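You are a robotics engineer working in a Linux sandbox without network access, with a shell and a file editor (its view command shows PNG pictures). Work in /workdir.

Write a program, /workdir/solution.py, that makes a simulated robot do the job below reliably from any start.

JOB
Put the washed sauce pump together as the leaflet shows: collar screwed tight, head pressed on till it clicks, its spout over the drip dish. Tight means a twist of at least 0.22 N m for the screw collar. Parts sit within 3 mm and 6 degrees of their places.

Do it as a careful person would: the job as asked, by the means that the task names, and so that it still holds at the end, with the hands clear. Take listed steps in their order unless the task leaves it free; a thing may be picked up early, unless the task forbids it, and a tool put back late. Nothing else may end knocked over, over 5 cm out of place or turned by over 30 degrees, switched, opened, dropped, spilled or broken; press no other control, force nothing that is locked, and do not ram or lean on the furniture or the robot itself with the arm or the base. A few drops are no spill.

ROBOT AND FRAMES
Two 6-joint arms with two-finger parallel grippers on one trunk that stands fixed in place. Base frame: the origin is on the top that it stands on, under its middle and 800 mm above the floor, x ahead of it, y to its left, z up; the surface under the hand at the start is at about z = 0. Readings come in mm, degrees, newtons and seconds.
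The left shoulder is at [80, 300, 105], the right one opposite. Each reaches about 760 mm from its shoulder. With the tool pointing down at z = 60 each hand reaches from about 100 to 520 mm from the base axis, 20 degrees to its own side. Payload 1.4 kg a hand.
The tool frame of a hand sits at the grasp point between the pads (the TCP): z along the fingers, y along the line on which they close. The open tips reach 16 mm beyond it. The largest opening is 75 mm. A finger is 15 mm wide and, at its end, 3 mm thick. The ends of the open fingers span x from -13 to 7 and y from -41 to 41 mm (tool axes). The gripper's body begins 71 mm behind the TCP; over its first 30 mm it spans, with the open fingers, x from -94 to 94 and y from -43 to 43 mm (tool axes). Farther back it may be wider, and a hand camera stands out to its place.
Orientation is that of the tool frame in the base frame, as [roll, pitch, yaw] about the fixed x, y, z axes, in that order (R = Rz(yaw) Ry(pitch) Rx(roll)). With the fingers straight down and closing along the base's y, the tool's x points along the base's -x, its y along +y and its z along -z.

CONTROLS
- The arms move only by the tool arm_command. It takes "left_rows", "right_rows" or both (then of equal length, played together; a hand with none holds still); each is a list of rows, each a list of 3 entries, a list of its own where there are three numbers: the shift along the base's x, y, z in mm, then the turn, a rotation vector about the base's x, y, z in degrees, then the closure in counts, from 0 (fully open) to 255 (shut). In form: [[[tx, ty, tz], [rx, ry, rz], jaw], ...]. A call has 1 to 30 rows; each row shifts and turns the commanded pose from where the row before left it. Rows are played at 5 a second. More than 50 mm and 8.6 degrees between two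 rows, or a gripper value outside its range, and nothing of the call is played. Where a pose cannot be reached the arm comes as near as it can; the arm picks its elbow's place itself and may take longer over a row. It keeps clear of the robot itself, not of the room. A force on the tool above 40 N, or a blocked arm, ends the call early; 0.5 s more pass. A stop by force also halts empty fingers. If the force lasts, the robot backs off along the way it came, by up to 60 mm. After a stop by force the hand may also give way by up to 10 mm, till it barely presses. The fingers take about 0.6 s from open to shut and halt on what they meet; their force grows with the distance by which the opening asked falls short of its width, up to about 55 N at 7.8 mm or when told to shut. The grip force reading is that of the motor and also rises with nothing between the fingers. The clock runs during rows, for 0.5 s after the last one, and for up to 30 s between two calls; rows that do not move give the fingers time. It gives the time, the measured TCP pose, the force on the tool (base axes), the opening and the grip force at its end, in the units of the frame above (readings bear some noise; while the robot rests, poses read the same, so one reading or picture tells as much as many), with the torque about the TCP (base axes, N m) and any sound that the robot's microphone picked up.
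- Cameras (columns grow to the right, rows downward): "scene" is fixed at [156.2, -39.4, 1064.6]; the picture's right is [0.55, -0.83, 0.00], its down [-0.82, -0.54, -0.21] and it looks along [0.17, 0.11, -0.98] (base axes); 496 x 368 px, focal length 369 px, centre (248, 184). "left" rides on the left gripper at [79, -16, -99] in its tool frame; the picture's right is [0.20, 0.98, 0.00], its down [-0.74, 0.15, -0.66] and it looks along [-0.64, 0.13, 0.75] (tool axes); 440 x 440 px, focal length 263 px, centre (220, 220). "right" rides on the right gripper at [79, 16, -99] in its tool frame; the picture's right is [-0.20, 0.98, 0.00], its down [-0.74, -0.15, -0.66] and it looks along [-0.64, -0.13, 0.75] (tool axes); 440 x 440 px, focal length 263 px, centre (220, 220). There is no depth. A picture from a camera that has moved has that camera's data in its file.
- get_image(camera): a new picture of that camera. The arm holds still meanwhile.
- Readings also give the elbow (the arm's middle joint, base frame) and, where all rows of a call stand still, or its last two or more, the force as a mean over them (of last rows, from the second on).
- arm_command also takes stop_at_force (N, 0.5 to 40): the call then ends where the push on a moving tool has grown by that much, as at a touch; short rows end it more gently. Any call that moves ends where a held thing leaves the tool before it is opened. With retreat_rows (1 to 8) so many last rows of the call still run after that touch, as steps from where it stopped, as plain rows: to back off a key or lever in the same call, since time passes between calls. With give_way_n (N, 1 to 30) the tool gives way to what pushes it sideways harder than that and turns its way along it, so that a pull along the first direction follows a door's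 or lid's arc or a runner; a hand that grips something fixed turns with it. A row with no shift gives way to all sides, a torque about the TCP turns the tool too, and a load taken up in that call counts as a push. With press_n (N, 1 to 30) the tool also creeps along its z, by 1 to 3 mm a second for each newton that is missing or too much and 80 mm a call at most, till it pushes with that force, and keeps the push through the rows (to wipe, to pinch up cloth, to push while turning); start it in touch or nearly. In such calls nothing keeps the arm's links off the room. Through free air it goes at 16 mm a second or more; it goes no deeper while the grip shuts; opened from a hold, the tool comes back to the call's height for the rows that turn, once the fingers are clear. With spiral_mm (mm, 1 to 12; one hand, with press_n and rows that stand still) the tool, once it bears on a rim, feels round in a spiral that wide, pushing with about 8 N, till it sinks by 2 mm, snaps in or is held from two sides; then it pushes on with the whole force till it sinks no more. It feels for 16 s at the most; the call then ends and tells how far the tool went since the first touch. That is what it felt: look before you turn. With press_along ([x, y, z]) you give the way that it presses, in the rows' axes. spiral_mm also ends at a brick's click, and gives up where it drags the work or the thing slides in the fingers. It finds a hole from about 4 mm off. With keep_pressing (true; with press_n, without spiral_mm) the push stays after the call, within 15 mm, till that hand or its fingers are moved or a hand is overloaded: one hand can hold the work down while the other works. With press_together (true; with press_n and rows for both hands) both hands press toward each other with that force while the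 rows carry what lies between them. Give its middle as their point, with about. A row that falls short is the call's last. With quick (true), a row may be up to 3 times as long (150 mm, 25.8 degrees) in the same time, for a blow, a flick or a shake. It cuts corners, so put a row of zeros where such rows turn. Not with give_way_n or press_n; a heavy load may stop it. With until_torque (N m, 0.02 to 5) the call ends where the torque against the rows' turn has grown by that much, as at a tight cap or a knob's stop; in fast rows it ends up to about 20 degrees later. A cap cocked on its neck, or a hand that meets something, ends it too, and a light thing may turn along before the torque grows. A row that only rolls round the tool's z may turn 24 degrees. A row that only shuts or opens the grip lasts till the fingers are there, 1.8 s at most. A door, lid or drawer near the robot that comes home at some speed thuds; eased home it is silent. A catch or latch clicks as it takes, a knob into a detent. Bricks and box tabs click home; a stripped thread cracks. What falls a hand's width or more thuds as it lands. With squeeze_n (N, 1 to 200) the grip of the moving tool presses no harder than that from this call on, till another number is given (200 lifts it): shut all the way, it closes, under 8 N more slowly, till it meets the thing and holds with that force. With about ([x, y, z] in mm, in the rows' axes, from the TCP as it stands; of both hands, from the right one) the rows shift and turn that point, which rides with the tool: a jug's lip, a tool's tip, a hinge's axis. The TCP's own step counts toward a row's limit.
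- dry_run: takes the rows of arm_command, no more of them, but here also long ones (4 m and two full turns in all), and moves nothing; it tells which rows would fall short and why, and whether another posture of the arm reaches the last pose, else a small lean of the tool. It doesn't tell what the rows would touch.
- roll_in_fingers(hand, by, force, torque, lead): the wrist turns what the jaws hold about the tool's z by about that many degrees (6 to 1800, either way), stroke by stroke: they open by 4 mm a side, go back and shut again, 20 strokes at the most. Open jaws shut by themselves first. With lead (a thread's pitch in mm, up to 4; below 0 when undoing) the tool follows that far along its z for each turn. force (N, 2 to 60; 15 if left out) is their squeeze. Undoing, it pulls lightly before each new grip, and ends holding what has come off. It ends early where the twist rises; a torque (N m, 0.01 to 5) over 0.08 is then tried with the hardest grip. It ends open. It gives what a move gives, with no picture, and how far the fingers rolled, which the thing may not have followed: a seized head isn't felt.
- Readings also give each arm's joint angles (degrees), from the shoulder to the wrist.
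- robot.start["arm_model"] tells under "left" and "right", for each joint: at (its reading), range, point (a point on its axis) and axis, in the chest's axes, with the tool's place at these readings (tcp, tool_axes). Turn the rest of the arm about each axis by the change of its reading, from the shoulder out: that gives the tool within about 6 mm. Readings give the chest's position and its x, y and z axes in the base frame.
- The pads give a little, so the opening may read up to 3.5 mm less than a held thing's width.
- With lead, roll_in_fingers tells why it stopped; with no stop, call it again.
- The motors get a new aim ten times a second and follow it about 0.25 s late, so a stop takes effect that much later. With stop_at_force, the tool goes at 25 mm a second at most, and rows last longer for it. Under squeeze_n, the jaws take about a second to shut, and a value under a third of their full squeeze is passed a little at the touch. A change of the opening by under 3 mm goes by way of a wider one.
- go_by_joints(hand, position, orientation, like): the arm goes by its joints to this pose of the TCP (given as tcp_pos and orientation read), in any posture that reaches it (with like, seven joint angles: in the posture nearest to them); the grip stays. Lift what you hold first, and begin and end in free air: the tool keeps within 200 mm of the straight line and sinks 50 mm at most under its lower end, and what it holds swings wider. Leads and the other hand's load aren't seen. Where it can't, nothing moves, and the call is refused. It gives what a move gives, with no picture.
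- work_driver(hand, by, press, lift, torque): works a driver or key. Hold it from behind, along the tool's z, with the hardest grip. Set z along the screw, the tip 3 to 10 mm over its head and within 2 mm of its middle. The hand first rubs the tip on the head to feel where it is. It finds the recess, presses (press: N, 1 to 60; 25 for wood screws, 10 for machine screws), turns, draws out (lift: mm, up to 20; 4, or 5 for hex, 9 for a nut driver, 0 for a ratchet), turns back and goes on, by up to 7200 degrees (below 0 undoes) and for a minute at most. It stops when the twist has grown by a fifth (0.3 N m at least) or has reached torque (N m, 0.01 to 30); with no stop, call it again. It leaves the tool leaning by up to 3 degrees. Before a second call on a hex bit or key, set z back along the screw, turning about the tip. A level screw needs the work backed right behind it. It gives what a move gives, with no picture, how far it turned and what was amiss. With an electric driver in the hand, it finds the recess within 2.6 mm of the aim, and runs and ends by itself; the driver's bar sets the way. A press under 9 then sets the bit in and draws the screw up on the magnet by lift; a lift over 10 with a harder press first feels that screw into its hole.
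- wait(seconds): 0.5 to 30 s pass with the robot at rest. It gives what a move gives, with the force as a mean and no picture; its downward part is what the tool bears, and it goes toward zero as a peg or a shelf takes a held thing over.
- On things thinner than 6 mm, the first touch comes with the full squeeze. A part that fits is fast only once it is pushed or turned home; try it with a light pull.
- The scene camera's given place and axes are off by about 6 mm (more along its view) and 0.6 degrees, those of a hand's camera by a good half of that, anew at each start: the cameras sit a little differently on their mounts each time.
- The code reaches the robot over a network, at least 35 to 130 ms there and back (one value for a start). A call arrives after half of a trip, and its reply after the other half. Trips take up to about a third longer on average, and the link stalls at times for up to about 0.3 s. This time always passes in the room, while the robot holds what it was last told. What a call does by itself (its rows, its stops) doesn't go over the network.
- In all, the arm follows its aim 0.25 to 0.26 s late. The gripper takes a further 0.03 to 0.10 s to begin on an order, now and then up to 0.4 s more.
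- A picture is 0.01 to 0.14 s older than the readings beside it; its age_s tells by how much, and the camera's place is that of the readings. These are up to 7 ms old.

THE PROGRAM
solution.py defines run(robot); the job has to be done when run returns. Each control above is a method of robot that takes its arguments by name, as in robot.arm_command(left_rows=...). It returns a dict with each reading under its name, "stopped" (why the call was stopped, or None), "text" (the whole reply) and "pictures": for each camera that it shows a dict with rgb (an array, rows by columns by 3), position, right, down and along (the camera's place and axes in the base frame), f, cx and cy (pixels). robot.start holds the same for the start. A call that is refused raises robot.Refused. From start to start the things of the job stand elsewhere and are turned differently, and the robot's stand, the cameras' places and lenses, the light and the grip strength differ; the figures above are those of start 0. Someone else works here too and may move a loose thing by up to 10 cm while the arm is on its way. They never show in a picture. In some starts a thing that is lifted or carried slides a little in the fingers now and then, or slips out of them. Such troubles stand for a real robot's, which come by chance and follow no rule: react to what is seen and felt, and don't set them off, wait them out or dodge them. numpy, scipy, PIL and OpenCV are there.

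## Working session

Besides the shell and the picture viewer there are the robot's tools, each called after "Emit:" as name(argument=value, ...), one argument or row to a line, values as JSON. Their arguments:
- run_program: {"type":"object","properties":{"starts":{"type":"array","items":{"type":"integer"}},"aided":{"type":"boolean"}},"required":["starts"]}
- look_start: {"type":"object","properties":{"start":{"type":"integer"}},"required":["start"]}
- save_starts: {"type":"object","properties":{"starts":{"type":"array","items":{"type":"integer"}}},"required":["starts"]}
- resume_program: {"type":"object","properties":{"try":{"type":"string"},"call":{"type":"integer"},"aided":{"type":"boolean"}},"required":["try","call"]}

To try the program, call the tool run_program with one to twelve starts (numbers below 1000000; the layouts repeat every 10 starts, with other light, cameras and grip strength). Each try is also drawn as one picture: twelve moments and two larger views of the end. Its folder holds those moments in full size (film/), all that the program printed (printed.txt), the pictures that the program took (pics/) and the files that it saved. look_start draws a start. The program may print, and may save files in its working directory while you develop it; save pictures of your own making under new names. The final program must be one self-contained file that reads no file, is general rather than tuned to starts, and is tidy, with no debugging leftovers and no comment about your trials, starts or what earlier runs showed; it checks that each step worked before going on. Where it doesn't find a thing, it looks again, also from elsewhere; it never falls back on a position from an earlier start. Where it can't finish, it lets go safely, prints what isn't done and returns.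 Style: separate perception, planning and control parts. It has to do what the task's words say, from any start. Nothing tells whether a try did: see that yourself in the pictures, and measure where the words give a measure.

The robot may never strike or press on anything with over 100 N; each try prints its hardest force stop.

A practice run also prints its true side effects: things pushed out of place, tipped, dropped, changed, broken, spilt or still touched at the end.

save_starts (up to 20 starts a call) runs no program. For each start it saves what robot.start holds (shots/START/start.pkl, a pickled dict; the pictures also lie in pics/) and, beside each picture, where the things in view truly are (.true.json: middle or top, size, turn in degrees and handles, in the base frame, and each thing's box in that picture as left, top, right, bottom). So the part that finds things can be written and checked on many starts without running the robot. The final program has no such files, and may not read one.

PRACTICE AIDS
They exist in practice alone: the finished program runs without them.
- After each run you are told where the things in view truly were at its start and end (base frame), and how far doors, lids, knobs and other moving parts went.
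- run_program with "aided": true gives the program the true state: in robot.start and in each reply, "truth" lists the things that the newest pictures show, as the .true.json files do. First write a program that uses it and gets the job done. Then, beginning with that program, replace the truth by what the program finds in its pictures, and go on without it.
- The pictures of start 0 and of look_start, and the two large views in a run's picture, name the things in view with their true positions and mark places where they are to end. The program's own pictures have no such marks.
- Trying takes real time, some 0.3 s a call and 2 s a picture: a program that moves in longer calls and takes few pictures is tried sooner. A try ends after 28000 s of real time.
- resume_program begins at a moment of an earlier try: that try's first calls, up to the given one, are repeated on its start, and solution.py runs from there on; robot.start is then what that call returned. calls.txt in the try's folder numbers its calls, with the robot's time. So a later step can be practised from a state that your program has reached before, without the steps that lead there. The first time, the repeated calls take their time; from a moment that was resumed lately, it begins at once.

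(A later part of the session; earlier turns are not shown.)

```bash
cd /workdir/dev && wc -l src/*.py && cat src/10_base.py src/20_shapes.py
```

```text
   207 src/10_base.py
   269 src/20_shapes.py
   214 src/30_picture.py
   245 src/40_belief.py
   289 src/50_find.py
   532 src/60_plan.py
   175 src/70_control.py
   546 src/80_job.py
  2477 total
"""Puts the sauce pump together: dish, lid, barrel, ball, spring, piston, collar, head.

Lengths are in mm and angles in radians, unless a name or a comment says degrees.
"""
import copy
from contextlib import suppress
from dataclasses import dataclass
from functools import cached_property, lru_cache

import cv2
import numpy as np
from scipy.interpolate import interp1d
from scipy.sparse.csgraph import dijkstra
from scipy.spatial import ConvexHull
from scipy.spatial.distance import cdist
from scipy.spatial.transform import Rotation

cv2.setNumThreads(1)
rad, norm = np.radians, np.linalg.norm
UP = np.array([0.0, 0.0, 1.0])
HANDS = ("left", "right")


class Trouble(Exception):
    """A step did not work out."""


# =====================================================================================
# Geometry
# =====================================================================================

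def spin(axis, angle):
    """Rotation matrices about the x (0), y (1) or z (2) axis."""
    angle = np.asarray(angle, float)
    i, j = (axis + 1) % 3, (axis + 2) % 3
    R = np.zeros(angle.shape + (3, 3))
    R[..., axis, axis] = 1
    R[..., i, i] = R[..., j, j] = np.cos(angle)
    R[..., j, i] = np.sin(angle)
    R[..., i, j] = -R[..., j, i]
    return R


def exp(vector):
    return Rotation.from_rotvec(vector).as_matrix()


def log(R):
    return Rotation.from_matrix(R).as_rotvec()


def unit(v):
    return v / np.maximum(norm(v, axis=-1, keepdims=True), 1e-9)


def skew(v):
    return np.array([[0, -v[2], v[1]], [v[2], 0, -v[0]], [-v[1], v[0], 0]])


def wrap(angle, period=2 * np.pi):
    return (angle + period / 2) % period - period / 2


def swing(a, b):
    """The shortest rotation that takes direction a to direction b."""
    axis = np.cross(a, b)
    return exp(unit(axis) * np.arctan2(norm(axis), a @ b))


class Pose:
    """A rigid motion, or an array of them."""

    def __init__(self, p=(0, 0, 0), R=np.eye(3)):
        self.p, self.R = np.asarray(p, float), np.asarray(R, float)

    def __matmul__(self, other):
        return Pose(self.p + (self.R @ other.p[..., None])[..., 0], self.R @ other.R)

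    def __getitem__(self, i):
        return Pose(self.p[i], self.R[i])

    def __call__(self, points):
        points = np.asarray(points, float)
        return points @ np.swapaxes(self.R, -1, -2) + (self.p[..., None, :] if points.ndim > 1 else self.p)

    def local(self, points):
        return (points - self.p) @ self.R

    def inv(self):
        back = np.swapaxes(self.R, -1, -2)
        return Pose(-(back @ self.p[..., None])[..., 0], back)

    def moved(self, shift):
        return Pose(self.p + shift, self.R)

    def nudged(self, twist):
        return Pose(self.p + twist[:3], exp(twist[3:]) @ self.R)

    def twist_from(self, other):
        return np.r_[self.p - other.p, log(self.R @ other.R.T)]

    @property
    def axis(self):
        return self.R[..., 2]

    @property
    def yaw(self):
        return np.arctan2(self.R[1, 0], self.R[0, 0])


def standing(x, y, z, yaw=0.0):
    return Pose((x, y, z), spin(2, yaw))


def carry_twist(arm):
    """Turns a twist about one point into the same twist about a point `arm` away."""
    A = np.eye(6)
    A[:3, 3:] = -skew(arm)
    return A


def spread(shift, turn_degrees):
    """Covariance of a pose, from standard deviations along and about the axes."""
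    return np.diag(np.r_[np.ones(3) * shift, np.ones(3) * rad(turn_degrees)] ** 2)


# =====================================================================================
# The arms: joints count from an upright upper arm, right-handed about z, y, y, y, z, x
# =====================================================================================

ARM_BASE = {"left": np.array([60.0, 300, 105]), "right": np.array([60.0, -300, 105])}
JOINT_AXES = (2, 1, 1, 1, 2, 0)
LINKS = np.array([[20, 0, 0], [0, 0, 264], [245, 0, 60], [74, 0, 0], [0, 0, 0], [166.25, 0, -44]])
JOINT_LOW = rad([-148, -88, -66, -88, -88, -118])
JOINT_HIGH = rad([148, 118, 85, 88, 88, 118])
FULL_OPENING = 75.0


def camera_mount(hand):
    side = 1 if hand == "left" else -1
    right, along = unit(np.array([[0.203 * side, 0.979, 0], [-0.642, 0.133 * side, 0.755]]))
    down = unit(np.cross(along, right))
    return Pose((79, -16 * side, -99), np.c_[np.cross(down, along), down, along])


MOUNT = {hand: camera_mount(hand) for hand in HANDS}


def chain(hand, q, links=LINKS):
    """The joints' points and axes, and the pose of the tool."""
    q = np.asarray(q)
    p, R = np.broadcast_to(ARM_BASE[hand], q.shape[:-1] + (3,)), np.eye(3)
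    points, axes = [], []
    for j, axis in enumerate(JOINT_AXES):
        R = R @ spin(axis, q[..., j])
        points.append(p)
        axes.append(R[..., axis])
        p = p + R @ links[j]
    return np.stack(points, -2), np.stack(axes, -2), Pose(p, R @ spin(1, np.pi / 2))


def forward(hand, q):
    return chain(hand, q)[2]


def inverse(hand, tool):
    """Joint angles for tool poses, and their room to the nearest limit (below 0: out of reach)."""
    wrist = tool.p - tool.R @ np.array([-LINKS[5, 2], 0, LINKS[5, 0]]) - ARM_BASE[hand]
    turn = np.arctan2(wrist[..., 1], wrist[..., 0])
    M = spin(2, -turn) @ tool.R @ spin(1, -np.pi / 2)
    pitch = np.arctan2(-M[..., 2, 0], M[..., 0, 0])
    out = np.hypot(wrist[..., 0], wrist[..., 1]) - LINKS[0, 0] - LINKS[3, 0] * np.cos(pitch)
    up = wrist[..., 2] + LINKS[3, 0] * np.sin(pitch)
    upper, fore = LINKS[1, 2], norm(LINKS[2])
    bend = np.arccos(np.clip((out ** 2 + up ** 2 - upper ** 2 - fore ** 2) / (2 * upper * fore), -1, 1))
    shoulder = np.arctan2(out, up) - np.arctan2(fore * np.sin(bend), upper + fore * np.cos(bend))
    elbow = bend - np.arctan2(LINKS[2, 0], LINKS[2, 2])
    q = np.stack([turn, shoulder, elbow, pitch - shoulder - elbow, np.arcsin(np.clip(M[..., 1, 0], -1, 1)),
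                  np.arctan2(-M[..., 1, 2], M[..., 1, 1])], -1)
    return q, np.minimum(q - JOINT_LOW, JOINT_HIGH - q).min(-1)


def wrist_reach(hand, q):
    """How far the wrist stands out from the arm's upright axis. Near 0, a small move may swing the whole arm."""
    wrist = chain(hand, q)[0][..., 4, :] - ARM_BASE[hand]
    return wrist[..., 0] * np.cos(q[..., 0]) + wrist[..., 1] * np.sin(q[..., 0])


def gravity_torques(points, axes, tool):
    """What the arm's own weight asks of each joint, in N m."""
    centres = np.array([(points[1] + points[2]) / 2, (points[2] + points[3]) / 2, (points[3] + points[4]) / 2,
                        points[4], points[4] + 75 * tool.axis])
    weights = np.array([14.4, 9.6, 4.6, 3.9, 6.9])
    moments = [weights[max(j - 1, 0):] @ (centres[max(j - 1, 0):] - points[j]) for j in range(6)]
    return (np.cross(moments, -UP) * axes).sum(1) / 1000


def tool_axes(heading, lean):
    """Fingers down, the camera behind them as seen along `heading`; a lean below 0 lowers the camera."""
    return spin(2, heading) @ spin(1, np.pi + np.asarray(lean))


def read_joints(reply, hand):
    """Joint angles from the tool's pose, which is read more finely than they are."""
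    R = Rotation.from_euler("xyz", reply[hand + "_orientation"], degrees=True).as_matrix()
    return inverse(hand, Pose(reply[hand + "_tcp_pos"], R))[0]



# =====================================================================================
# Models of the things: edges that show in pictures, and solids that hide and collide
# =====================================================================================

class Block:
    """The convex solid around some corners."""

    def __init__(self, corners):
        planes = np.unique(ConvexHull(corners).equations.round(6), axis=0)
        self.normals, self.offsets = planes[:, :3], planes[:, 3]
        self.cloud = np.array(corners, float)
        if len(corners) <= 16:
            self.cloud = np.unique((self.cloud[:, None] + self.cloud).reshape(-1, 3) / 2, axis=0)

    def distance(self, points):
        return (points @ self.normals.T + self.offsets).max(-1)

    def crossing(self, points, rays, margin):
        """Where rays from the points enter and leave the solid, in ray lengths."""
        rate = rays @ self.normals.T
        rate = np.where(np.abs(rate) < 1e-9, 1e-9, rate)
        t = (margin - points @ self.normals.T - self.offsets) / rate
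        return np.where(rate < 0, t, -np.inf).max(-1), np.where(rate > 0, t, np.inf).min(-1)


class Drum:
    """An upright cylinder."""

    def __init__(self, radius, low, high, at):
        self.radius, self.low, self.high, self.at = radius, low, high, np.asarray(at, float)
        rim = radius * spin(2, rad(np.arange(0, 360, 30)))[:, :, 0] + (*at, 0)
        self.cloud = np.vstack([rim + z * UP for z in np.linspace(low, high, 2 + int((high - low) / 30))])

    def distance(self, points):
        side = norm(points[..., :2] - self.at, axis=-1) - self.radius
        end = np.maximum(self.low - points[..., 2], points[..., 2] - self.high)
        return np.where((side > 0) & (end > 0), np.hypot(side, end), np.maximum(side, end))

    def crossing(self, points, rays, margin):
        rays = np.where(np.abs(rays) < 1e-9, 1e-9, rays)
        out = points[:, :2] - self.at
        a, b = (rays[:, :2] ** 2).sum(1), (out * rays[:, :2]).sum(1)
        root = np.sqrt(np.maximum(b * b - a * ((out ** 2).sum(1) - (self.radius + margin) ** 2), 0))
        ends = (np.array([[self.low - margin], [self.high + margin]]) - points[:, 2]) / rays[:, 2]
        return np.maximum((-b - root) / a, ends.min(0)), np.minimum((root - b) / a, ends.max(0))


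class Shape:
    """A thing in its own frame, whose origin is the middle of its underside.

    An edge is its points, its directions, and whether the picture is brighter to its left.
    """

    def __init__(self):
        self.edges, self.tubes, self.bulges, self.wires, self.solids = [], [], [], [], []

    def line(self, a, b, step=3.0, bright_left=False):
        a, b = np.array(a, float), np.array(b, float)
        count = max(2, round(norm(b - a) / step))
        self.edges.append((a + np.outer((np.arange(count) + 0.5) / count, b - a), np.tile(unit(b - a), (count, 1)),
                           bright_left))
        return self

    def rectangle(self, width, depth, z, at=(0, 0), trim=0.0, step=4.0, bright=None):
        """`bright` may name the side, "inside" or "outside", that is the brighter."""
        corners = [np.array([at[0] + x * width / 2, at[1] + y * depth / 2, z])
                   for x, y in ((1, 1), (-1, 1), (-1, -1), (1, -1))][::-1 if bright == "outside" else 1]
        for a, b in zip(corners, corners[1:] + corners[:1]):
            self.line(a + trim * unit(b - a), b - trim * unit(b - a), step, bright is not None)
        return self

    def ring(self, radius, z, at=(0, 0)):
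        turns = spin(2, np.linspace(0, 2 * np.pi, int(np.clip(2.4 * radius, 16, 48)), endpoint=False))
        self.edges.append((radius * turns[:, :, 0] + (*at, z), turns[:, :, 1], False))
        return self

    def tube(self, a, b, radius, bright=False):
        self.tubes.append((np.array(a, float), np.array(b, float), radius, bright))
        return self

    def wire(self, path, radius):
        self.wires.append((path, unit(np.gradient(path, axis=0)), radius))
        return self

    def bulge(self, *profile, core=(0, 0)):
        """A convex body whose skin lies, by (radius, height) pairs, round an axis or a rectangular core."""
        ring = spin(2, rad(np.arange(5, 360, 10)))[:, :, 0]
        self.bulges.append(np.vstack([radius * ring + np.sign(ring) * (*core, 0) + z * UP for radius, z in profile]))
        if not any(core):
            self.solids.append(Block(np.vstack([0.97 * radius * ring[::3] + z * UP for radius, z in profile])))
        return self

    def box(self, width, depth, low, high, at=(0, 0), chamfer=0.0):
        self.solids.append(Block([(at[0] + x * (width / 2 - cut), at[1] + y * (depth / 2 - chamfer + cut), z)
                                  for x in (1, -1) for y in (1, -1) for z in (low, high) for cut in {0, chamfer}]))
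        return self

    def drum(self, radius, low, high, at=(0, 0)):
        self.solids.append(Drum(radius, low, high, at))
        return self

    def column(self, radius, low, high):
        return self.drum(radius, low, high).tube(low * UP, high * UP, radius)

    def pipe(self, a, b, radius):
        across = 0.65 * radius * np.array([(1, 1, 0), (1, -1, 0), (-1, 1, 0), (-1, -1, 0)])
        across = across @ swing(UP, unit(np.subtract(b, a))).T
        self.solids.append(Block(np.vstack([a + across, b + across])))
        return self.tube(a, b, radius)

    def outline(self, eye):
        """Points on the edges as seen from `eye`, their directions, their edges, and which are bright to the left."""
        edges = [(points, along, bright and unit(eye - points[0])[2] > 0.5) for points, along, bright in self.edges]
        for a, b, radius, bright in self.tubes:
            along, count = unit(b - a), max(2, int(norm(b - a) / 2.5))
            out = eye - a - along * ((eye - a) @ along)
            near, middle = radius / norm(out), a + np.outer((np.arange(count) + 0.5) / count, b - a)
            for s in (1, -1) * int(near < 1):
                side = near * unit(out) + s * np.sqrt(1 - near ** 2) * np.cross(along, unit(out))
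                edges.append((middle + radius * side, np.tile(s * along, (count, 1)), bright))
        for path, along, radius in self.wires:
            apart = np.abs(np.subtract.outer(range(len(path)), range(len(path)))) > 2
            for s in (1, -1):
                points = path + s * radius * unit(np.cross(along, eye - path))
                crossed = cdist(unit(points - eye), unit(path - eye)) * norm(eye - path.mean(0)) < 2 * radius
                clear = ~(crossed & apart).any(1)
                edges.append((points[clear], along[clear], False))
        for skin in self.bulges:
            view = (skin - eye) @ swing(UP, unit(skin.mean(0) - eye))
            rim = ConvexHull(view[:, :2] / view[:, 2:]).vertices
            rim = np.r_[rim, rim[0]]
            way = np.cumsum(norm(np.diff(view[rim, :2], axis=0, prepend=view[rim[:1], :2]), axis=1))
            points = interp1d(way, skin[rim], axis=0)(np.linspace(0, way[-1], int(12 + way[-1] / 3), endpoint=False))
            edges.append((points, unit(np.roll(points, -1, 0) - np.roll(points, 1, 0)), False))
        points, tangents, bright = zip(*edges)
        owner = np.repeat(np.arange(len(edges)), list(map(len, points)))
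        return np.vstack(points), np.vstack(tangents), owner, np.array(bright)[owner]

    def hides(self, points, eye, margin):
        hidden = np.zeros(len(points), bool)
        for solid in self.solids:
            enter, leave = solid.crossing(points, eye - points, margin)
            hidden |= (leave > np.maximum(enter, 0)) & (enter < 1)
        return hidden

    def distance(self, points):
        return np.min([solid.distance(points) for solid in self.solids], 0)

    @cached_property
    def cloud(self):
        return np.vstack([solid.cloud for solid in self.solids])

    @cached_property
    def middle(self):
        return (self.cloud.min(0) + self.cloud.max(0)) / 2

    @cached_property
    def extent(self):
        return norm(self.cloud - self.middle, axis=1).max()


CLOTH_Z, BOARD_Z, BOARD_SIZE, HEAD_PEG = 48.0, 54.0, 250.0, (-98, -22, 16)
PAN_AT, PAN_TOP, POCKET_AT, PLATE_TOP = (0, 32.0), 100.0, (0, -52.4), 14.5
LABEL = np.array([(-40.2, -14, 42.3), (40.2, -14, 42.3), (40.2, -14, 80), (-40.2, -14, 80)])
LID_PLATE, NECK_TOP = 12.7, 29.0
BARREL_LENGTH, FLANGE, STEM_TOP, HEAD_MOUTH = 88.0, 3.0, 74.5, 4.6


def plate_shape():
    shape = Shape().box(BOARD_SIZE, BOARD_SIZE, 0, 6)
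    return shape.rectangle(BOARD_SIZE, BOARD_SIZE, 6, step=7).rectangle(BOARD_SIZE, BOARD_SIZE, 0, step=9)


def board_shape():
    shape = plate_shape()
    shape.rectangle(41, 41, 36, (92, 85)).ring(14.2, 36, (92, 85)).box(41, 41, 6, 36, (92, 85))
    shape.drum(5.5, 6, 14, (35, -25)).drum(8.5, 6, 8, (92, -25)).box(8, 30, 6, 28, (-48, -22))
    return shape.drum(11, 6, 19, HEAD_PEG[:2]).drum(4, 19, 31, HEAD_PEG[:2])


def stand_shape():
    shape = Shape().rectangle(111.7, 92, PAN_TOP, PAN_AT, 4, bright="inside")
    shape.rectangle(103.9, 84.2, PAN_TOP, PAN_AT, 2, bright="outside")
    shape.box(111.7, 92, 0, PAN_TOP, PAN_AT, 4).box(124, 167, 0, PLATE_TOP)
    shape.rectangle(124, 167, PLATE_TOP, trim=8, step=6).rectangle(72, 50, PLATE_TOP, POCKET_AT, 3)
    for a, b in zip(LABEL, np.roll(LABEL, 1, 0)):
        shape.line(a, b)
    for x in (-51.85, 51.85):
        for y in (PAN_AT[1] - 42, PAN_AT[1] + 42):
            shape.tube((x, y, PLATE_TOP), (x, y, PAN_TOP), 4)
    return shape


def coil_shape(phase):
    """The spring's wire, which shows from near by."""
    windings = np.linspace(0, 7, 170)
    heights = np.interp(windings, (0, 0.8, 6.2, 7), (0.6, 1.1, 38.9, 39.4))
    return Shape().wire(8.4 * spin(2, phase + 2 * np.pi * windings)[:, :, 0] + np.outer(heights, UP), 0.8)


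def dish_shape():
    shape = Shape().box(67.6, 47.8, 2, 19, chamfer=5.5)
    shape.bulge((4.6, 0), (7.7, 3.3), (8, 20), (7.7, 20.7), (7, 21), core=(26.2, 16.4))
    for s in (1, -1):
        shape.tube((-26, 23.3 * s, 20), (26, 23.3 * s, 20), 0.85, bright=True)
        shape.tube((33.2 * s, -16, 20), (33.2 * s, 16, 20), 0.85, bright=True)
    return shape


BOARD_PLATE = plate_shape()
SHAPES = {
    "board": board_shape(),
    "stand": stand_shape(),
    "dish": dish_shape(),
    "lid": Shape().rectangle(116, 96, LID_PLATE).box(116, 96, LID_PLATE - 3, LID_PLATE).box(102, 82, 0, LID_PLATE)
    .ring(19.4, NECK_TOP).ring(13.8, NECK_TOP).column(19.4, LID_PLATE, NECK_TOP),
    "barrel": Shape().ring(18.65, BARREL_LENGTH).ring(10.15, BARREL_LENGTH)
    .drum(18.65, BARREL_LENGTH - FLANGE, BARREL_LENGTH).drum(12, 0, 8).column(13.65, 8, BARREL_LENGTH - FLANGE),
    "ball": Shape().bulge(*[(7.05 * np.cos(a), 7 + 7.05 * np.sin(a)) for a in rad(np.arange(-80, 90, 20))]),
    "spring": Shape().ring(9.3, 39).ring(9.3, 1).column(9.3, 0, 39),
    "piston": Shape().bulge((4.85, 13), (4.85, STEM_TOP - 1.2), (4.1, STEM_TOP))
    .column(9.5, 0, 13).ring(9.5, 13).ring(9.5, 0),
    "collar": Shape().ring(26.15, 19.6).ring(5.7, 19.6).ring(26.15, 0).column(26.15, 0, 19.6),
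    "head": Shape().bulge((13.8, 16.9), (18.2, 21.5), (19.5, 27.9), (18.6, 30), (11, 32.3), (3, 33))
    .column(13.8, HEAD_MOUTH, 16.9).ring(13.8, HEAD_MOUTH)
    .pipe((0, -17, 21), (0, -64.6, 21), 4.85).pipe((0, -70.1, 18.3), (0, -81.9, 5.4), 4.85),
}

CLOSE_UPS = {"spring": [coil_shape(phase) for phase in rad(np.arange(0, 360, 30))]}
RISER_EDGE = -134.0
RISER = Shape().box(700, 1600, -CLOTH_Z, 0, (RISER_EDGE - 6 + 350, 0))


def resting_on(name, *downs):
    """Poses of a part on the ground with one of these directions of its own down, and its middle over the origin."""
    turns = [swing(unit(np.array(down, float)), -UP) for down in downs]
    return [Pose(-np.r_[(R @ SHAPES[name].middle)[:2], (SHAPES[name].cloud @ R[2]).min()], R) for R in turns]


FALLEN = {name: resting_on(name, *downs) for name, downs in {
    "dish": [(0, 0.001, 1)], "barrel": [(1, 0, -0.06)], "spring": [(1, 0, 0)], "piston": [(1, 0, 0.07)],
    "collar": [(0, 0.001, 1), (1, 0, 0)],
    "head": [(0, -0.16, 1), (1, -0.11, -0.25), (-1, -0.11, -0.25), (1, -0.26, 0.28), (-1, -0.26, 0.28)]}.items()}


def finger_outline(gap):
    """The edges of both fingers, in the tool's frame."""
    corners = np.array([(-53, 1.7, -42), (-10.4, 0, 13.7), (7.3, 0, 18.6), (6.3, 2.9, 14.6), (7.3, 6.7, -11.5),
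                        (8.4, 23.5, -55)]) + (0, gap / 2, 0)
    shape = Shape()
    for side in (1, -1):
        ends = corners[0 if gap > 40 else 2:] * (1, side, 1)
        for a, b in zip(ends, ends[1:]):
            shape.line(a + 0.15 * (b - a), a + 0.85 * (b - a), 2.0)
    return shape


@lru_cache(maxsize=None)
def gripper_shape(gap):
    """The bulk of the gripper and its camera, in the tool's frame."""
    shape = Shape().box(110, gap + 50, -100, -56, (-40, 0)).drum(36, -210, -100, (-44, 0))
    levels = [(18, 5, 7.3, 1), (14, -10.4, 7.3, 3), (-11.5, -30, 7.5, 6.7), (-56, -63, 8.4, 23.5)]
    for side in (1, -1):
        for piece in (levels[:3], levels[2:]):
            shape.solids.append(Block([(x, side * (gap / 2 + y), z) for z, far, near, thick in piece
                                       for x in (far, near) for y in (0, thick)]))
    return shape
```

```bash
cd /workdir/dev && cat src/80_job.py
```

```text
# =====================================================================================
# The job
# =====================================================================================

class GiveUp(Trouble):
    """Trying again would not help."""


class Lost(Trouble):
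    """A thing is not where it was thought to be."""

    def __init__(self, name, dropped=False):
        super().__init__(f"the {name} is not where it was")
        self.name, self.dropped = name, dropped


@dataclass
class Hold:
    """A part in a hand, on its way to a seat in the frame of `base` (None: the table), or a little `aside` of that."""
    belief: Belief
    name: str
    hand: str
    grip: Grip
    last_seen: np.ndarray
    base: str = None
    seat: Pose = None
    aside: tuple = (0, 0, 0)
    over_stem: bool = False
    mishaps: int = 0

    def seat_pose(self):
        """The seat's place, with the axes of the base; for a part that goes over the stem, right below its top."""
        seat = self.belief.pose(self.base) @ Pose(self.seat.p)
        if self.over_stem:
            x, y, z = seat.local(self.belief.pose("piston")(STEM_TOP * UP))
            seat = seat @ Pose((x, y, z - HEAD_DEPTH if self.name == "head" else 0))
        return seat @ Pose(self.aside)

    def tool_at(self, height):
        """The tool pose that has the part so far above its seat."""
        return self.seat_pose() @ Pose(height * UP, self.seat.R) @ self.belief.value[self.name].inv()

    def offset(self):
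        return self.seat_pose().inv() @ self.belief.pose(self.name) @ Pose(R=self.seat.R.T)

    def gripped(self):
        return self.belief.gaps[self.hand] > self.grip.width / 2

    def slide(self, size):
        """How the part may have slid between the pads."""
        return size ** 2 * spread((3, 0.3, 3), (1, 6, 1)), self.grip.point


def nudge(name, shift, rise, tilt, turn):
    """How a thing may have been upset: by mm across and up, by degrees of tilt and turn."""
    return {name: (spread((shift, shift, rise), (tilt, tilt, turn)), SHAPES[name].middle)}


STAND_NUDGE = nudge("stand", 4, 0.7, 0.7, 3)
SUNK_PARTS = ("ball", "spring")
PECKS = np.vstack([np.zeros((3, 3)), 2.2 * spin(2, rad([0, 180, 90, 270]))[:, :, 0],
                   3.6 * spin(2, rad([45, 225, 135, 315]))[:, :, 0]])
COLLAR_TWIST, COLLAR_TWIST_READ = 0.44, 0.33


class Job:
    def __init__(self, robot):
        self.robot, self.hold, self.grasps_tried, self.found_unmoved = robot, None, [], None
        scene = robot.start["pictures"]["scene"]
        axes = Rotation.from_matrix(np.c_[scene["right"], scene["down"], scene["along"]]).as_matrix()
        self.belief = Belief({hand: read_joints(robot.start, hand) for hand in HANDS}, Pose(scene["position"], axes))
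        self.arms = Arms(robot, self.belief)

    # ---------------------------------------------------------------------- looking

    def look(self, camera, upsets=None):
        return self.belief.look(self.arms.shoot(camera).picture(), upsets)

    def free_hands(self):
        return [hand for hand in HANDS if self.hold is None or hand != self.hold.hand]

    def tour(self, views, floor):
        """Takes a picture from each (hand, readings) that can be got to, one arm after the other."""
        shots = []
        for hand in HANDS:
            postures = [q for viewer, q in views if viewer == hand]
            while postures:
                postures.sort(key=lambda q: -norm((q - self.belief.joints[hand]) * JOINT_EFFORT))
                goal = postures.pop()
                with suppress(NoWay, Stopped):
                    self.arms.park(other_hand(hand), floor)
                    self.arms.travel(hand, goal, FULL_OPENING, floor)
                    shots.append(self.arms.shoot(hand))
        return shots

    def begin(self):
        """Measures the hand cameras against the fingers and gets the arms out of the scene camera's view."""
        for hand in HANDS:
            picture = self.robot.start["pictures"][hand]
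            self.belief.see_fingers(Picture(hand, picture, picture["rgb"]))
        for hand in HANDS:
            self.arms.rise(hand)

    def survey(self):
        """Finds the board, the arms' errors, the stand and the parts."""
        belief, shots = self.belief, [self.arms.shoot("scene")]
        if not find_board(belief, shots[0]):
            raise Trouble("the drying board does not show")
        rim = belief.pose("board")(BOARD_PLATE.outline(UP)[0][::3])
        overviews = {hand: plan_survey(belief, [hand], rim, 3, SURVEY_Z, (260, 420), 0) for hand in HANDS}
        for view in overviews["left"]:
            for shot in self.tour([view], SURVEY_Z):
                belief.see_board_roughly(shot.board_picture())
                shots.append(shot)
        closer = plan_survey(belief, HANDS, work_area(belief, 20, front=-140), 12, SURVEY_Z, (170, 320), 0)
        survey = Survey(belief, shots + self.tour(overviews["right"] + closer, SURVEY_Z))
        survey.calibrate()
        for name in survey.find(SOUGHT, work_area(belief, TILE, front=-140)):
            self.search(name)

    def search(self, name, dropped=False):
        """Looks for a thing on the table: near where it last was, if that is known, and then everywhere.

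        Till it is found, the arms keep clear of its last place.
        """
        belief, floor = self.belief, SURVEY_Z
        last = belief.pose(name).p if name in belief.value else None
        if name == "stand":
            floor = max([floor] + [belief.pose(thing)(SHAPES[thing].cloud)[:, 2].max() for thing in belief.things()])
        for seed, (around, count) in enumerate(((last, 6), (None, 12), (None, 16)), 1):
            views = plan_survey(belief, self.free_hands(), work_area(belief, 20, around), count, floor,
                                (170, floor + 170), seed)
            survey = Survey(belief, self.tour(views, floor) + [self.arms.shoot("scene")])
            if not survey.find([name], work_area(belief, TILE, around), dropped):
                self.found_unmoved = name if last is not None and norm(belief.pose(name).p - last) < 8 else None
                return
        raise GiveUp(f"the {name} cannot be found")

    def inspect(self, name):
        """Whether a thing shows about where it is thought to be, from any of several sides."""
        belief = self.belief
        target = belief.pose(name)(SHAPES[name].middle)
        for turn, hand in zip(rad([180, 270, 90, 0]), 4 * self.free_hands()[::-1]):
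            side = unit(spin(2, turn)[:, 0] + 0.7 * UP)
            with suppress(NoWay, Stopped):
                self.arms.park(other_hand(hand))
                self.arms.travel(hand, plan_view(belief, hand, name, target, lambda away: 4 * away @ side), FULL_OPENING)
                if self.look(hand, {**STAND_NUDGE, **nudge(name, 6, 6, 6, 10)})[name]:
                    return True
        return False

    def watch(self, hold, *cameras):
        """Measures the held part anew, with all else in view. Tells whether the stand may still be where it was."""
        if not hold.gripped():
            raise Trouble(f"the {hold.name} has slipped out")
        self.belief.loosen(hold.name, spread((0.3, 0.1, 0.3), (0.2, 0.5, 0.2)), hold.grip.point)
        if hold.over_stem:
            self.belief.loosen("piston", spread((0.3, 0.3, 0.1), (1.2, 1.2, 0)), 20 * UP)
        hold.last_seen, verdicts = self.belief.pose(hold.name).p, []
        for camera in cameras:
            picture = self.arms.shoot(camera).picture()
            seen = self.belief.look(picture, {**STAND_NUDGE, hold.name: hold.slide(1)})
            if seen[hold.name] is False and camera == hold.hand:
                self.belief.follow(picture, hold.name, hold.slide(3))
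                self.belief.see(picture, hold.name)
            if hold.over_stem and not seen["piston"]:
                self.belief.see_stem(picture)
            verdicts += [seen[name] for name in ("stand", "lid") if self.belief.root(name) == "stand"]
        return any(verdicts) or False not in verdicts

    # ---------------------------------------------------------------------- picking

    def take(self, name, grasp):
        """Closes a hand on a part, after looking at it twice on the way."""
        belief, arms, hand, grip = self.belief, self.arms, grasp.hand, grasp.grip
        if self.hold is None:
            arms.park(other_hand(hand))
        stand_off = STAND_OFF + sunk(belief.pose(name)(grip.point))
        arms.travel(hand, belief.readings_for(hand, backed(belief.pose(name) @ grasp.tool, stand_off)), grip.opening)
        belief.loosen(name, spread((0.7, 0.7, 0.3), 0.3), SHAPES[name].middle)
        self.confirm(name, hand)
        arms.steer(hand, backed(belief.pose(name) @ grasp.tool, 22))
        self.confirm(name, hand)
        tool = belief.pose(name) @ grasp.tool
        arms.creep(hand, tool.moved(-UP), 5)
        for limit in (9, 7, 6):
            miss = tool.p - belief.pose(hand).p
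            if miss @ tool.axis > limit:
                arms.relax(hand)
                raise Lost(name)
            if norm(miss) < 1.6 or limit == 6:
                break
            arms.correct(hand, tool)
        arms.jaws(hand, grip.width + 6, grip.width, grip.width - 6, 0, 0)
        if not grip.width - 6 < belief.gaps[hand] < grip.width + 3:
            raise Lost(name)
        self.hold = Hold(belief, name, hand, grip, belief.pose(name).p)
        belief.clasp(name, hand, grip.point, grip.squares)

    def confirm(self, name, hand):
        """Measures a loose part from the hand that is about to take it. Raises Lost if it has gone."""
        picture = self.arms.shoot(hand).picture()
        if not self.belief.look(picture, nudge(name, 4, 0.5, 0.5, 4))[name] and name != self.found_unmoved and \
                shows(View(picture, self.belief, name), name, self.belief.pose(name)) is False:
            raise Lost(name)

    def lift(self, hold, least):
        """Raises the part, and out of its seat if it is in there."""
        shift, axis = seat_error(self.belief, hold.name)[0], UP
        least += sunk(self.belief.pose(hold.name)(hold.grip.point))
        if norm(shift[:2]) < 15:
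            part = PARTS[hold.name]
            least, axis = max(least, part.entry + HOVER + 5 - shift[2]), self.belief.pose(part.base).axis
        self.arms.creep(hold.hand, self.arms.told(hold.hand).moved(least * axis), 8)

    def pass_over(self, hold):
        """Gives an overturned part to the other hand, which takes it the right way up."""
        belief, arms = self.belief, self.arms
        held = Grasp(hand=hold.hand, grip=hold.grip, tool=belief.value[hold.name].inv())
        place, grasp = plan_meeting(belief, hold.name, held)
        arms.park(grasp.hand)
        arms.travel(hold.hand, belief.readings_for(hold.hand, place @ held.tool))
        self.watch(hold, hold.hand)
        try:
            self.take(hold.name, grasp)
        finally:
            arms.let_go(other_hand(self.hold.hand))
            arms.park(other_hand(self.hold.hand))
        self.watch(self.hold, grasp.hand)

    # ---------------------------------------------------------------------- placing

    def bring(self, hold, base, seat, entry, drop, symmetry):
        """Carries the part to above its seat, turned the way that suits the arm best."""
        belief, hand = self.belief, hold.hand
        seats = seat @ Pose(np.zeros((symmetry, 3)), spin(2, HEADINGS[::ROUND // symmetry]))
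        tools = belief.pose(base) @ seats @ belief.value[hold.name].inv()
        merits = place_merits(Room(belief, hand, [hold.name], parked=True), hold.grip, tools,
                              belief.pose(base).axis, entry, drop) - 30 * tools.R[:, 2, 1] ** 2
        if not np.isfinite(merits.max()):
            raise NoWay(f"the {hold.name} cannot be put in place as it is held")
        hold.base, hold.seat, hold.aside = base, seats[merits.argmax()], (0, 0, 0)
        hold.over_stem = bool(base) and PARTS[hold.name].over_stem
        self.arms.park(other_hand(hand))
        self.arms.travel(hand, belief.readings_for(hand, hold.tool_at(entry + HOVER + 12)))

    def post_observer(self, hold, entry, drop):
        """Sets the other hand's camera to look at the seat from the side. Gives the cameras that can see it."""
        belief, hand, other = self.belief, hold.hand, other_hand(hold.hand)
        target = hold.seat_pose()(max(entry, drop) * UP + (0, 0, 5))
        own = unit((belief.pose(hand + " camera").p - target)[:2])
        tools = [hold.tool_at(entry + HOVER + 12), hold.tool_at(drop), backed(hold.tool_at(drop), BACK_OFF)]
        busy = [arm_balls(hand, inverse(hand, tool)[0], FULL_OPENING) for tool in tools]

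        def prefer(away):
            return -2.5 * np.abs(unit(away[:, :2]) @ own) - 3 * np.abs(away[:, 2] - 0.45)

        with suppress(NoWay):
            self.arms.travel(other, plan_view(belief, other, hold.name, target, prefer, busy), FULL_OPENING)
            return hand, other
        return hand, "scene"

    def align(self, hold, height, cameras):
        """Holds the part right above its seat."""
        self.arms.steer(hold.hand, hold.tool_at(height))
        self.watch(hold, *cameras)
        for share in (1 / 2, 1 / 3, 1 / 3, 1 / 3):
            self.arms.steer(hold.hand, hold.tool_at(height), share)
            if share < 0.5 and norm(hold.offset().p[:2]) < 1.2:
                return

    def sink(self, hold, height, enough, step=2.5):
        """Lowers the part toward `height`; tells whether it got down to `enough`."""
        self.arms.creep(hold.hand, hold.tool_at(height), step)
        for _ in range(2):
            if hold.offset().p[2] > enough:
                self.arms.correct(hold.hand, hold.tool_at(max(height, hold.offset().p[2] - 2.5)))
        return hold.offset().p[2] <= enough

    def enter(self, hold, entry, drop, cameras):
        """Gets the part past the rim that it meets at `entry`: where the pictures put the opening, else beside that."""
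        for hold.aside in PECKS:
            self.align(hold, entry + HOVER, cameras)
            if self.sink(hold, max(entry - 8, drop - 2), entry - 4):
                return
            self.belief.loosen("stand", spread(0.4, 0.2))
            self.arms.creep(hold.hand, hold.tool_at(entry + HOVER), 5)
            if not self.watch(hold, *cameras):
                raise Lost("stand")
        raise Trouble(f"the {hold.name} does not go in")

    def release(self, hold):
        self.belief.attach(hold.name, hold.base)
        self.hold = None
        self.arms.let_go(hold.hand)

    def insert(self, hold):
        belief, name, part = self.belief, hold.name, PARTS[hold.name]
        self.bring(hold, part.base, Pose(part.seat), part.entry, part.drop, part.symmetry)
        belief.loosen("stand", spread(0.3, 0.15))
        cameras = self.post_observer(hold, part.entry, part.drop)
        if not self.watch(hold, *cameras):
            raise Lost("stand")
        if part.drop > part.entry:
            self.align(hold, part.drop + HOVER, cameras)
        else:
            self.enter(hold, part.entry, part.drop, cameras)
        if name == "head":
            self.press_head(hold, cameras)
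        else:
            hold.over_stem, hold.aside = False, (0, 0, 0)
            self.sink(hold, part.drop or -5, part.drop + 2.5, 4 if part.drop else 3)
            self.watch(hold, *cameras)
        self.release(hold)
        self.expect_seated(hold)
        if name not in SUNK_PARTS:
            seen = [self.look(camera, {**STAND_NUDGE, **nudge(name, 2, 7, 3, 3)})[name] for camera in cameras]
            if False in seen and not any(seen):
                raise Lost(name)

    def expect_seated(self, hold):
        """Updates the belief for a part that has left the fingers at or above its seat."""
        belief, name = self.belief, hold.name
        belief.loosen("stand", spread(0.5, 0.3))
        if name == "collar":
            belief.put("piston", Pose(PARTS["piston"].seat), spread((0.5, 0.5, 1.5), (1.2, 1.2, 0)), "barrel")
        if hold.offset().p[2] > 8:
            belief.put(name, hold.seat, spread((0.5, 0.5, 3), (1, 1, 1)), hold.base)
        tilt = 3 if name == "piston" else 1
        belief.loosen(name, spread((0.7, 0.7, 1.5), (tilt, tilt, 1)), (0, 0, 6))
        if name in SUNK_PARTS:
            belief.drop(name)

    def seated(self, name):
        """Whether a part is in its place, as last seen. The ball and the spring are there when they have sunk in."""
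        if name not in self.belief.value:
            return True
        shift, tilt, turn = seat_error(self.belief, name)
        if name == "head":
            return self.hold is None and norm(shift[:2]) < 8 and ("snap" in self.arms.sounds or shift[2] < 2)
        lowest = -11 if name == "collar" else -3.5
        return self.hold is None and norm(shift[:2]) < 3.5 and lowest < shift[2] < 3.5 and \
            max(tilt, abs(turn)) < rad(9 if name == "piston" else 4.5)

    def set_down(self, hold, spot):
        self.bring(hold, None, spot, 6, 0, ROUND if PARTS[hold.name].symmetry == ROUND else 1)
        self.align(hold, HOVER + 3, [hold.hand])
        self.sink(hold, -2, 1)
        self.release(hold)
        self.belief.loosen(hold.name, spread((1.5, 1.5, 1), (2, 2, 3)), SHAPES[hold.name].middle)
        self.look(hold.hand)

    def fit(self, name):
        """Gets one part onto its seat, by way of a stopover if need be."""
        for _ in range(4):
            if self.seated(name):
                if name in self.belief.value:
                    self.belief.attach(name, PARTS[name].base)
                self.grasps_tried = []
                return
            spot = None
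            if self.hold is None:
                grasp, spot = plan_transfer(self.belief, name, self.grasps_tried)
                self.grasps_tried.append(grasp)
                self.take(name, grasp)
                self.lift(self.hold, LIFT)
                self.watch(self.hold, grasp.hand)
            if self.hold.grip not in PARTS[name].grips:
                self.pass_over(self.hold)
            if spot is None:
                self.insert(self.hold)
            else:
                self.set_down(self.hold, spot)
                self.grasps_tried.pop()
        raise Trouble(f"the {name} does not sit right")

    # ---------------------------------------------------------------------- collar and head

    def screw_collar(self):
        """Turns the collar down stroke by stroke till it withstands the twist."""
        belief, arms, grip = self.belief, self.arms, PARTS["collar"].grips[0]
        hand, lean, first, last = plan_strokes(belief, grip)

        def tool(heading, sunk=0.0):
            axis = belief.pose("lid") @ Pose((0, 0, belief.value["collar"].p[2] - sunk))
            R = tool_axes(heading, lean)
            return axis @ Pose(grip.height * UP - R @ (grip.pad_x, 0, grip.bite), R)

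        def arc(a, b, sunk=0.0):
            return np.array([belief.readings_for(hand, tool(a + t * (b - a), sunk))
                             for t in eased(abs(b - a) / rad(7.5))])

        def heading():
            local = belief.pose("lid").R.T @ belief.pose(hand).R[:, 1]
            return last + wrap(np.arctan2(-local[0], local[1]) - last)

        arms.park(other_hand(hand))
        arms.travel(hand, belief.readings_for(hand, backed(tool(first), BACK_OFF)), FULL_OPENING)
        self.look(hand, STAND_NUDGE)
        arms.steer(hand, tool(first))
        for _ in range(int(rad(2000) / (first - last))):
            arms.jaws(hand, grip.width + 6, 0, 0)
            if abs(belief.gaps[hand] - grip.width + 2) > 4:
                raise Lost("collar")
            arms.play(hand, belief.readings_for(hand, tool(first, 6))[None])
            resists = arms.turn(hand, arc(first, last, 6), 0.3)
            belief.loosen("stand", spread(0.5, (0.2, 0.2, 1)))
            belief.loosen("collar", spread((0.3, 0.3, 1), (0.5, 0.5, 0)))
            self.look(hand, nudge("stand", 6, 0.5, 0.5, 15))
            if resists and belief.value["collar"].p[2] > COLLAR_TIGHT_Z + 4:
                arms.turn(hand, arc(heading(), first, 3), 0.5)
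            elif resists and self.tighten(hand, heading):
                arms.let_go(hand)
                return
            arms.jaws(hand, grip.width, FULL_OPENING, FULL_OPENING)
            arms.settle(hand, arc(heading(), first))
        raise Trouble("the collar does not screw down")

    def tighten(self, hand, heading):
        """Twists the collar harder than it must be. Tells whether it withstands that, as measured."""
        axis, middle, tight = self.belief.pose("lid").axis, self.belief.pose("collar")(12 * UP), False
        for _ in range(8):
            before = heading()
            self.arms.bear(hand, middle, -2 * axis, -COLLAR_TWIST * axis)
            tight = before - heading() < rad(1) and -self.arms.exerted(hand, middle)[1] @ axis > COLLAR_TWIST_READ
            if tight:
                break
        self.arms.relax(hand)
        return tight

    def press_head(self, hold, cameras):
        """Presses harder and harder along the stem till the head clicks."""
        arms, axis = self.arms, hold.seat_pose().axis
        arms.sounds = ""
        for force in (5, 10, 14, 17, 20, 23, 26):
            if "snap" not in arms.sounds:
                arms.bear(hold.hand, self.belief.pose("head")(15 * UP), -force * axis)
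        arms.relax(hold.hand)
        self.watch(hold, *cameras)
        if "snap" not in arms.sounds and hold.offset().p[2] > HEAD_CATCH / 3:
            raise Trouble("the head does not click")

    def aim_spout(self):
        """Turns the head on its stem till the spout is over the dish."""
        belief, part = self.belief, PARTS["head"]
        for _ in range(3):
            if abs(seat_error(belief, "head")[2]) < rad(3):
                return
            grasp, _ = plan_transfer(belief, "head", self.grasps_tried)
            self.take("head", grasp)
            hold = self.hold
            hold.base, hold.seat = part.base, Pose(belief.pose(part.base).local(belief.pose("head").p))
            for _ in range(2):
                self.arms.steer(hold.hand, hold.tool_at(0))
                self.watch(hold, hold.hand)
            self.release(hold)
            self.expect_seated(hold)
            if not self.look(hold.hand, {**STAND_NUDGE, **nudge("head", 1, 1, 1, 6)})["head"]:
                raise Lost("head")
        raise Trouble("the spout does not stay over the dish")

    # ---------------------------------------------------------------------- the whole

    def recover(self, trouble):
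        """Gets back to a state from which the step can be tried anew."""
        belief, hold = self.belief, self.hold
        if hold is not None and not hold.gripped():
            trouble = self.note_slip(hold)
        elif hold is not None and hold.name == "head" and "snap" in self.arms.sounds and hold.base:
            self.release(hold)
        elif hold is not None:
            hold.mishaps += 1
            with suppress(NoWay):
                self.lift(hold, 10)
            if isinstance(trouble, NoWay) or hold.mishaps > 1:
                self.set_down(hold, plan_rest(belief, hold.name, hold.hand, hold.grip))
        elif "board" in belief.value:
            with suppress(NoWay):
                self.arms.let_go(self.arms.last_moved)
        if isinstance(trouble, Lost) and trouble.name in belief.value and belief.root(trouble.name) not in HANDS:
            if belief.root(trouble.name) != "stand" or not self.inspect(trouble.name):
                self.search(trouble.name, trouble.dropped)

    def note_slip(self, hold):
        """A part has left the fingers: it is on its seat if it fell right above that, else somewhere below."""
        belief, self.hold = self.belief, None
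        if hold.base is not None and norm(hold.offset().p[:2]) < 6:
            belief.attach(hold.name, hold.base)
            self.expect_seated(hold)
        else:
            x, y, _ = below = (hold.last_seen + belief.pose(hold.name).p) / 2
            belief.put(hold.name, standing(x, y, resting_height(belief.pose("board"), below, 1)), spread(1, 1))
        self.arms.jaws(hold.hand, hold.grip.width)
        with suppress(NoWay):
            self.arms.let_go(hold.hand)
        return Lost(hold.name, dropped=True)

    def persist(self, step, *arguments):
        """Does a step, and recovers and tries anew after each mishap."""
        trouble = None
        for _ in range(7):
            try:
                if trouble is not None:
                    self.recover(trouble)
                return step(*arguments)
            except GiveUp:
                raise
            except Trouble as mishap:
                trouble = mishap
        raise trouble

    def finish(self):
        """Puts down whatever is still held and gets the hands clear."""
        hold = self.hold
        with suppress(Trouble):
            if hold is not None and hold.gripped():
                self.lift(hold, 10)
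                self.set_down(hold, plan_rest(self.belief, hold.name, hold.hand, hold.grip))
        for hand in (self.arms.last_moved, other_hand(self.arms.last_moved)):
            with suppress(Trouble):
                if self.arms.opening[hand] == 0:
                    self.arms.let_go(hand)
            with suppress(Trouble):
                self.arms.park(hand)

    def run(self):
        steps = [("find the parts", self.survey)]
        for name in PARTS:
            steps.append((f"fit the {name}", self.fit, name))
            steps += [("screw the collar tight", self.screw_collar)] * (name == "collar")
        steps.append(("turn the spout over the dish", self.aim_spout))
        try:
            self.begin()
            while steps:
                self.persist(*steps[0][1:])
                steps.pop(0)
        except Trouble as trouble:
            print(f"Stopped: {trouble}. Not done: {', '.join(step[0] for step in steps)}.")
        if "board" in self.belief.value:
            self.finish()


def run(robot):
    Job(robot).run()
```

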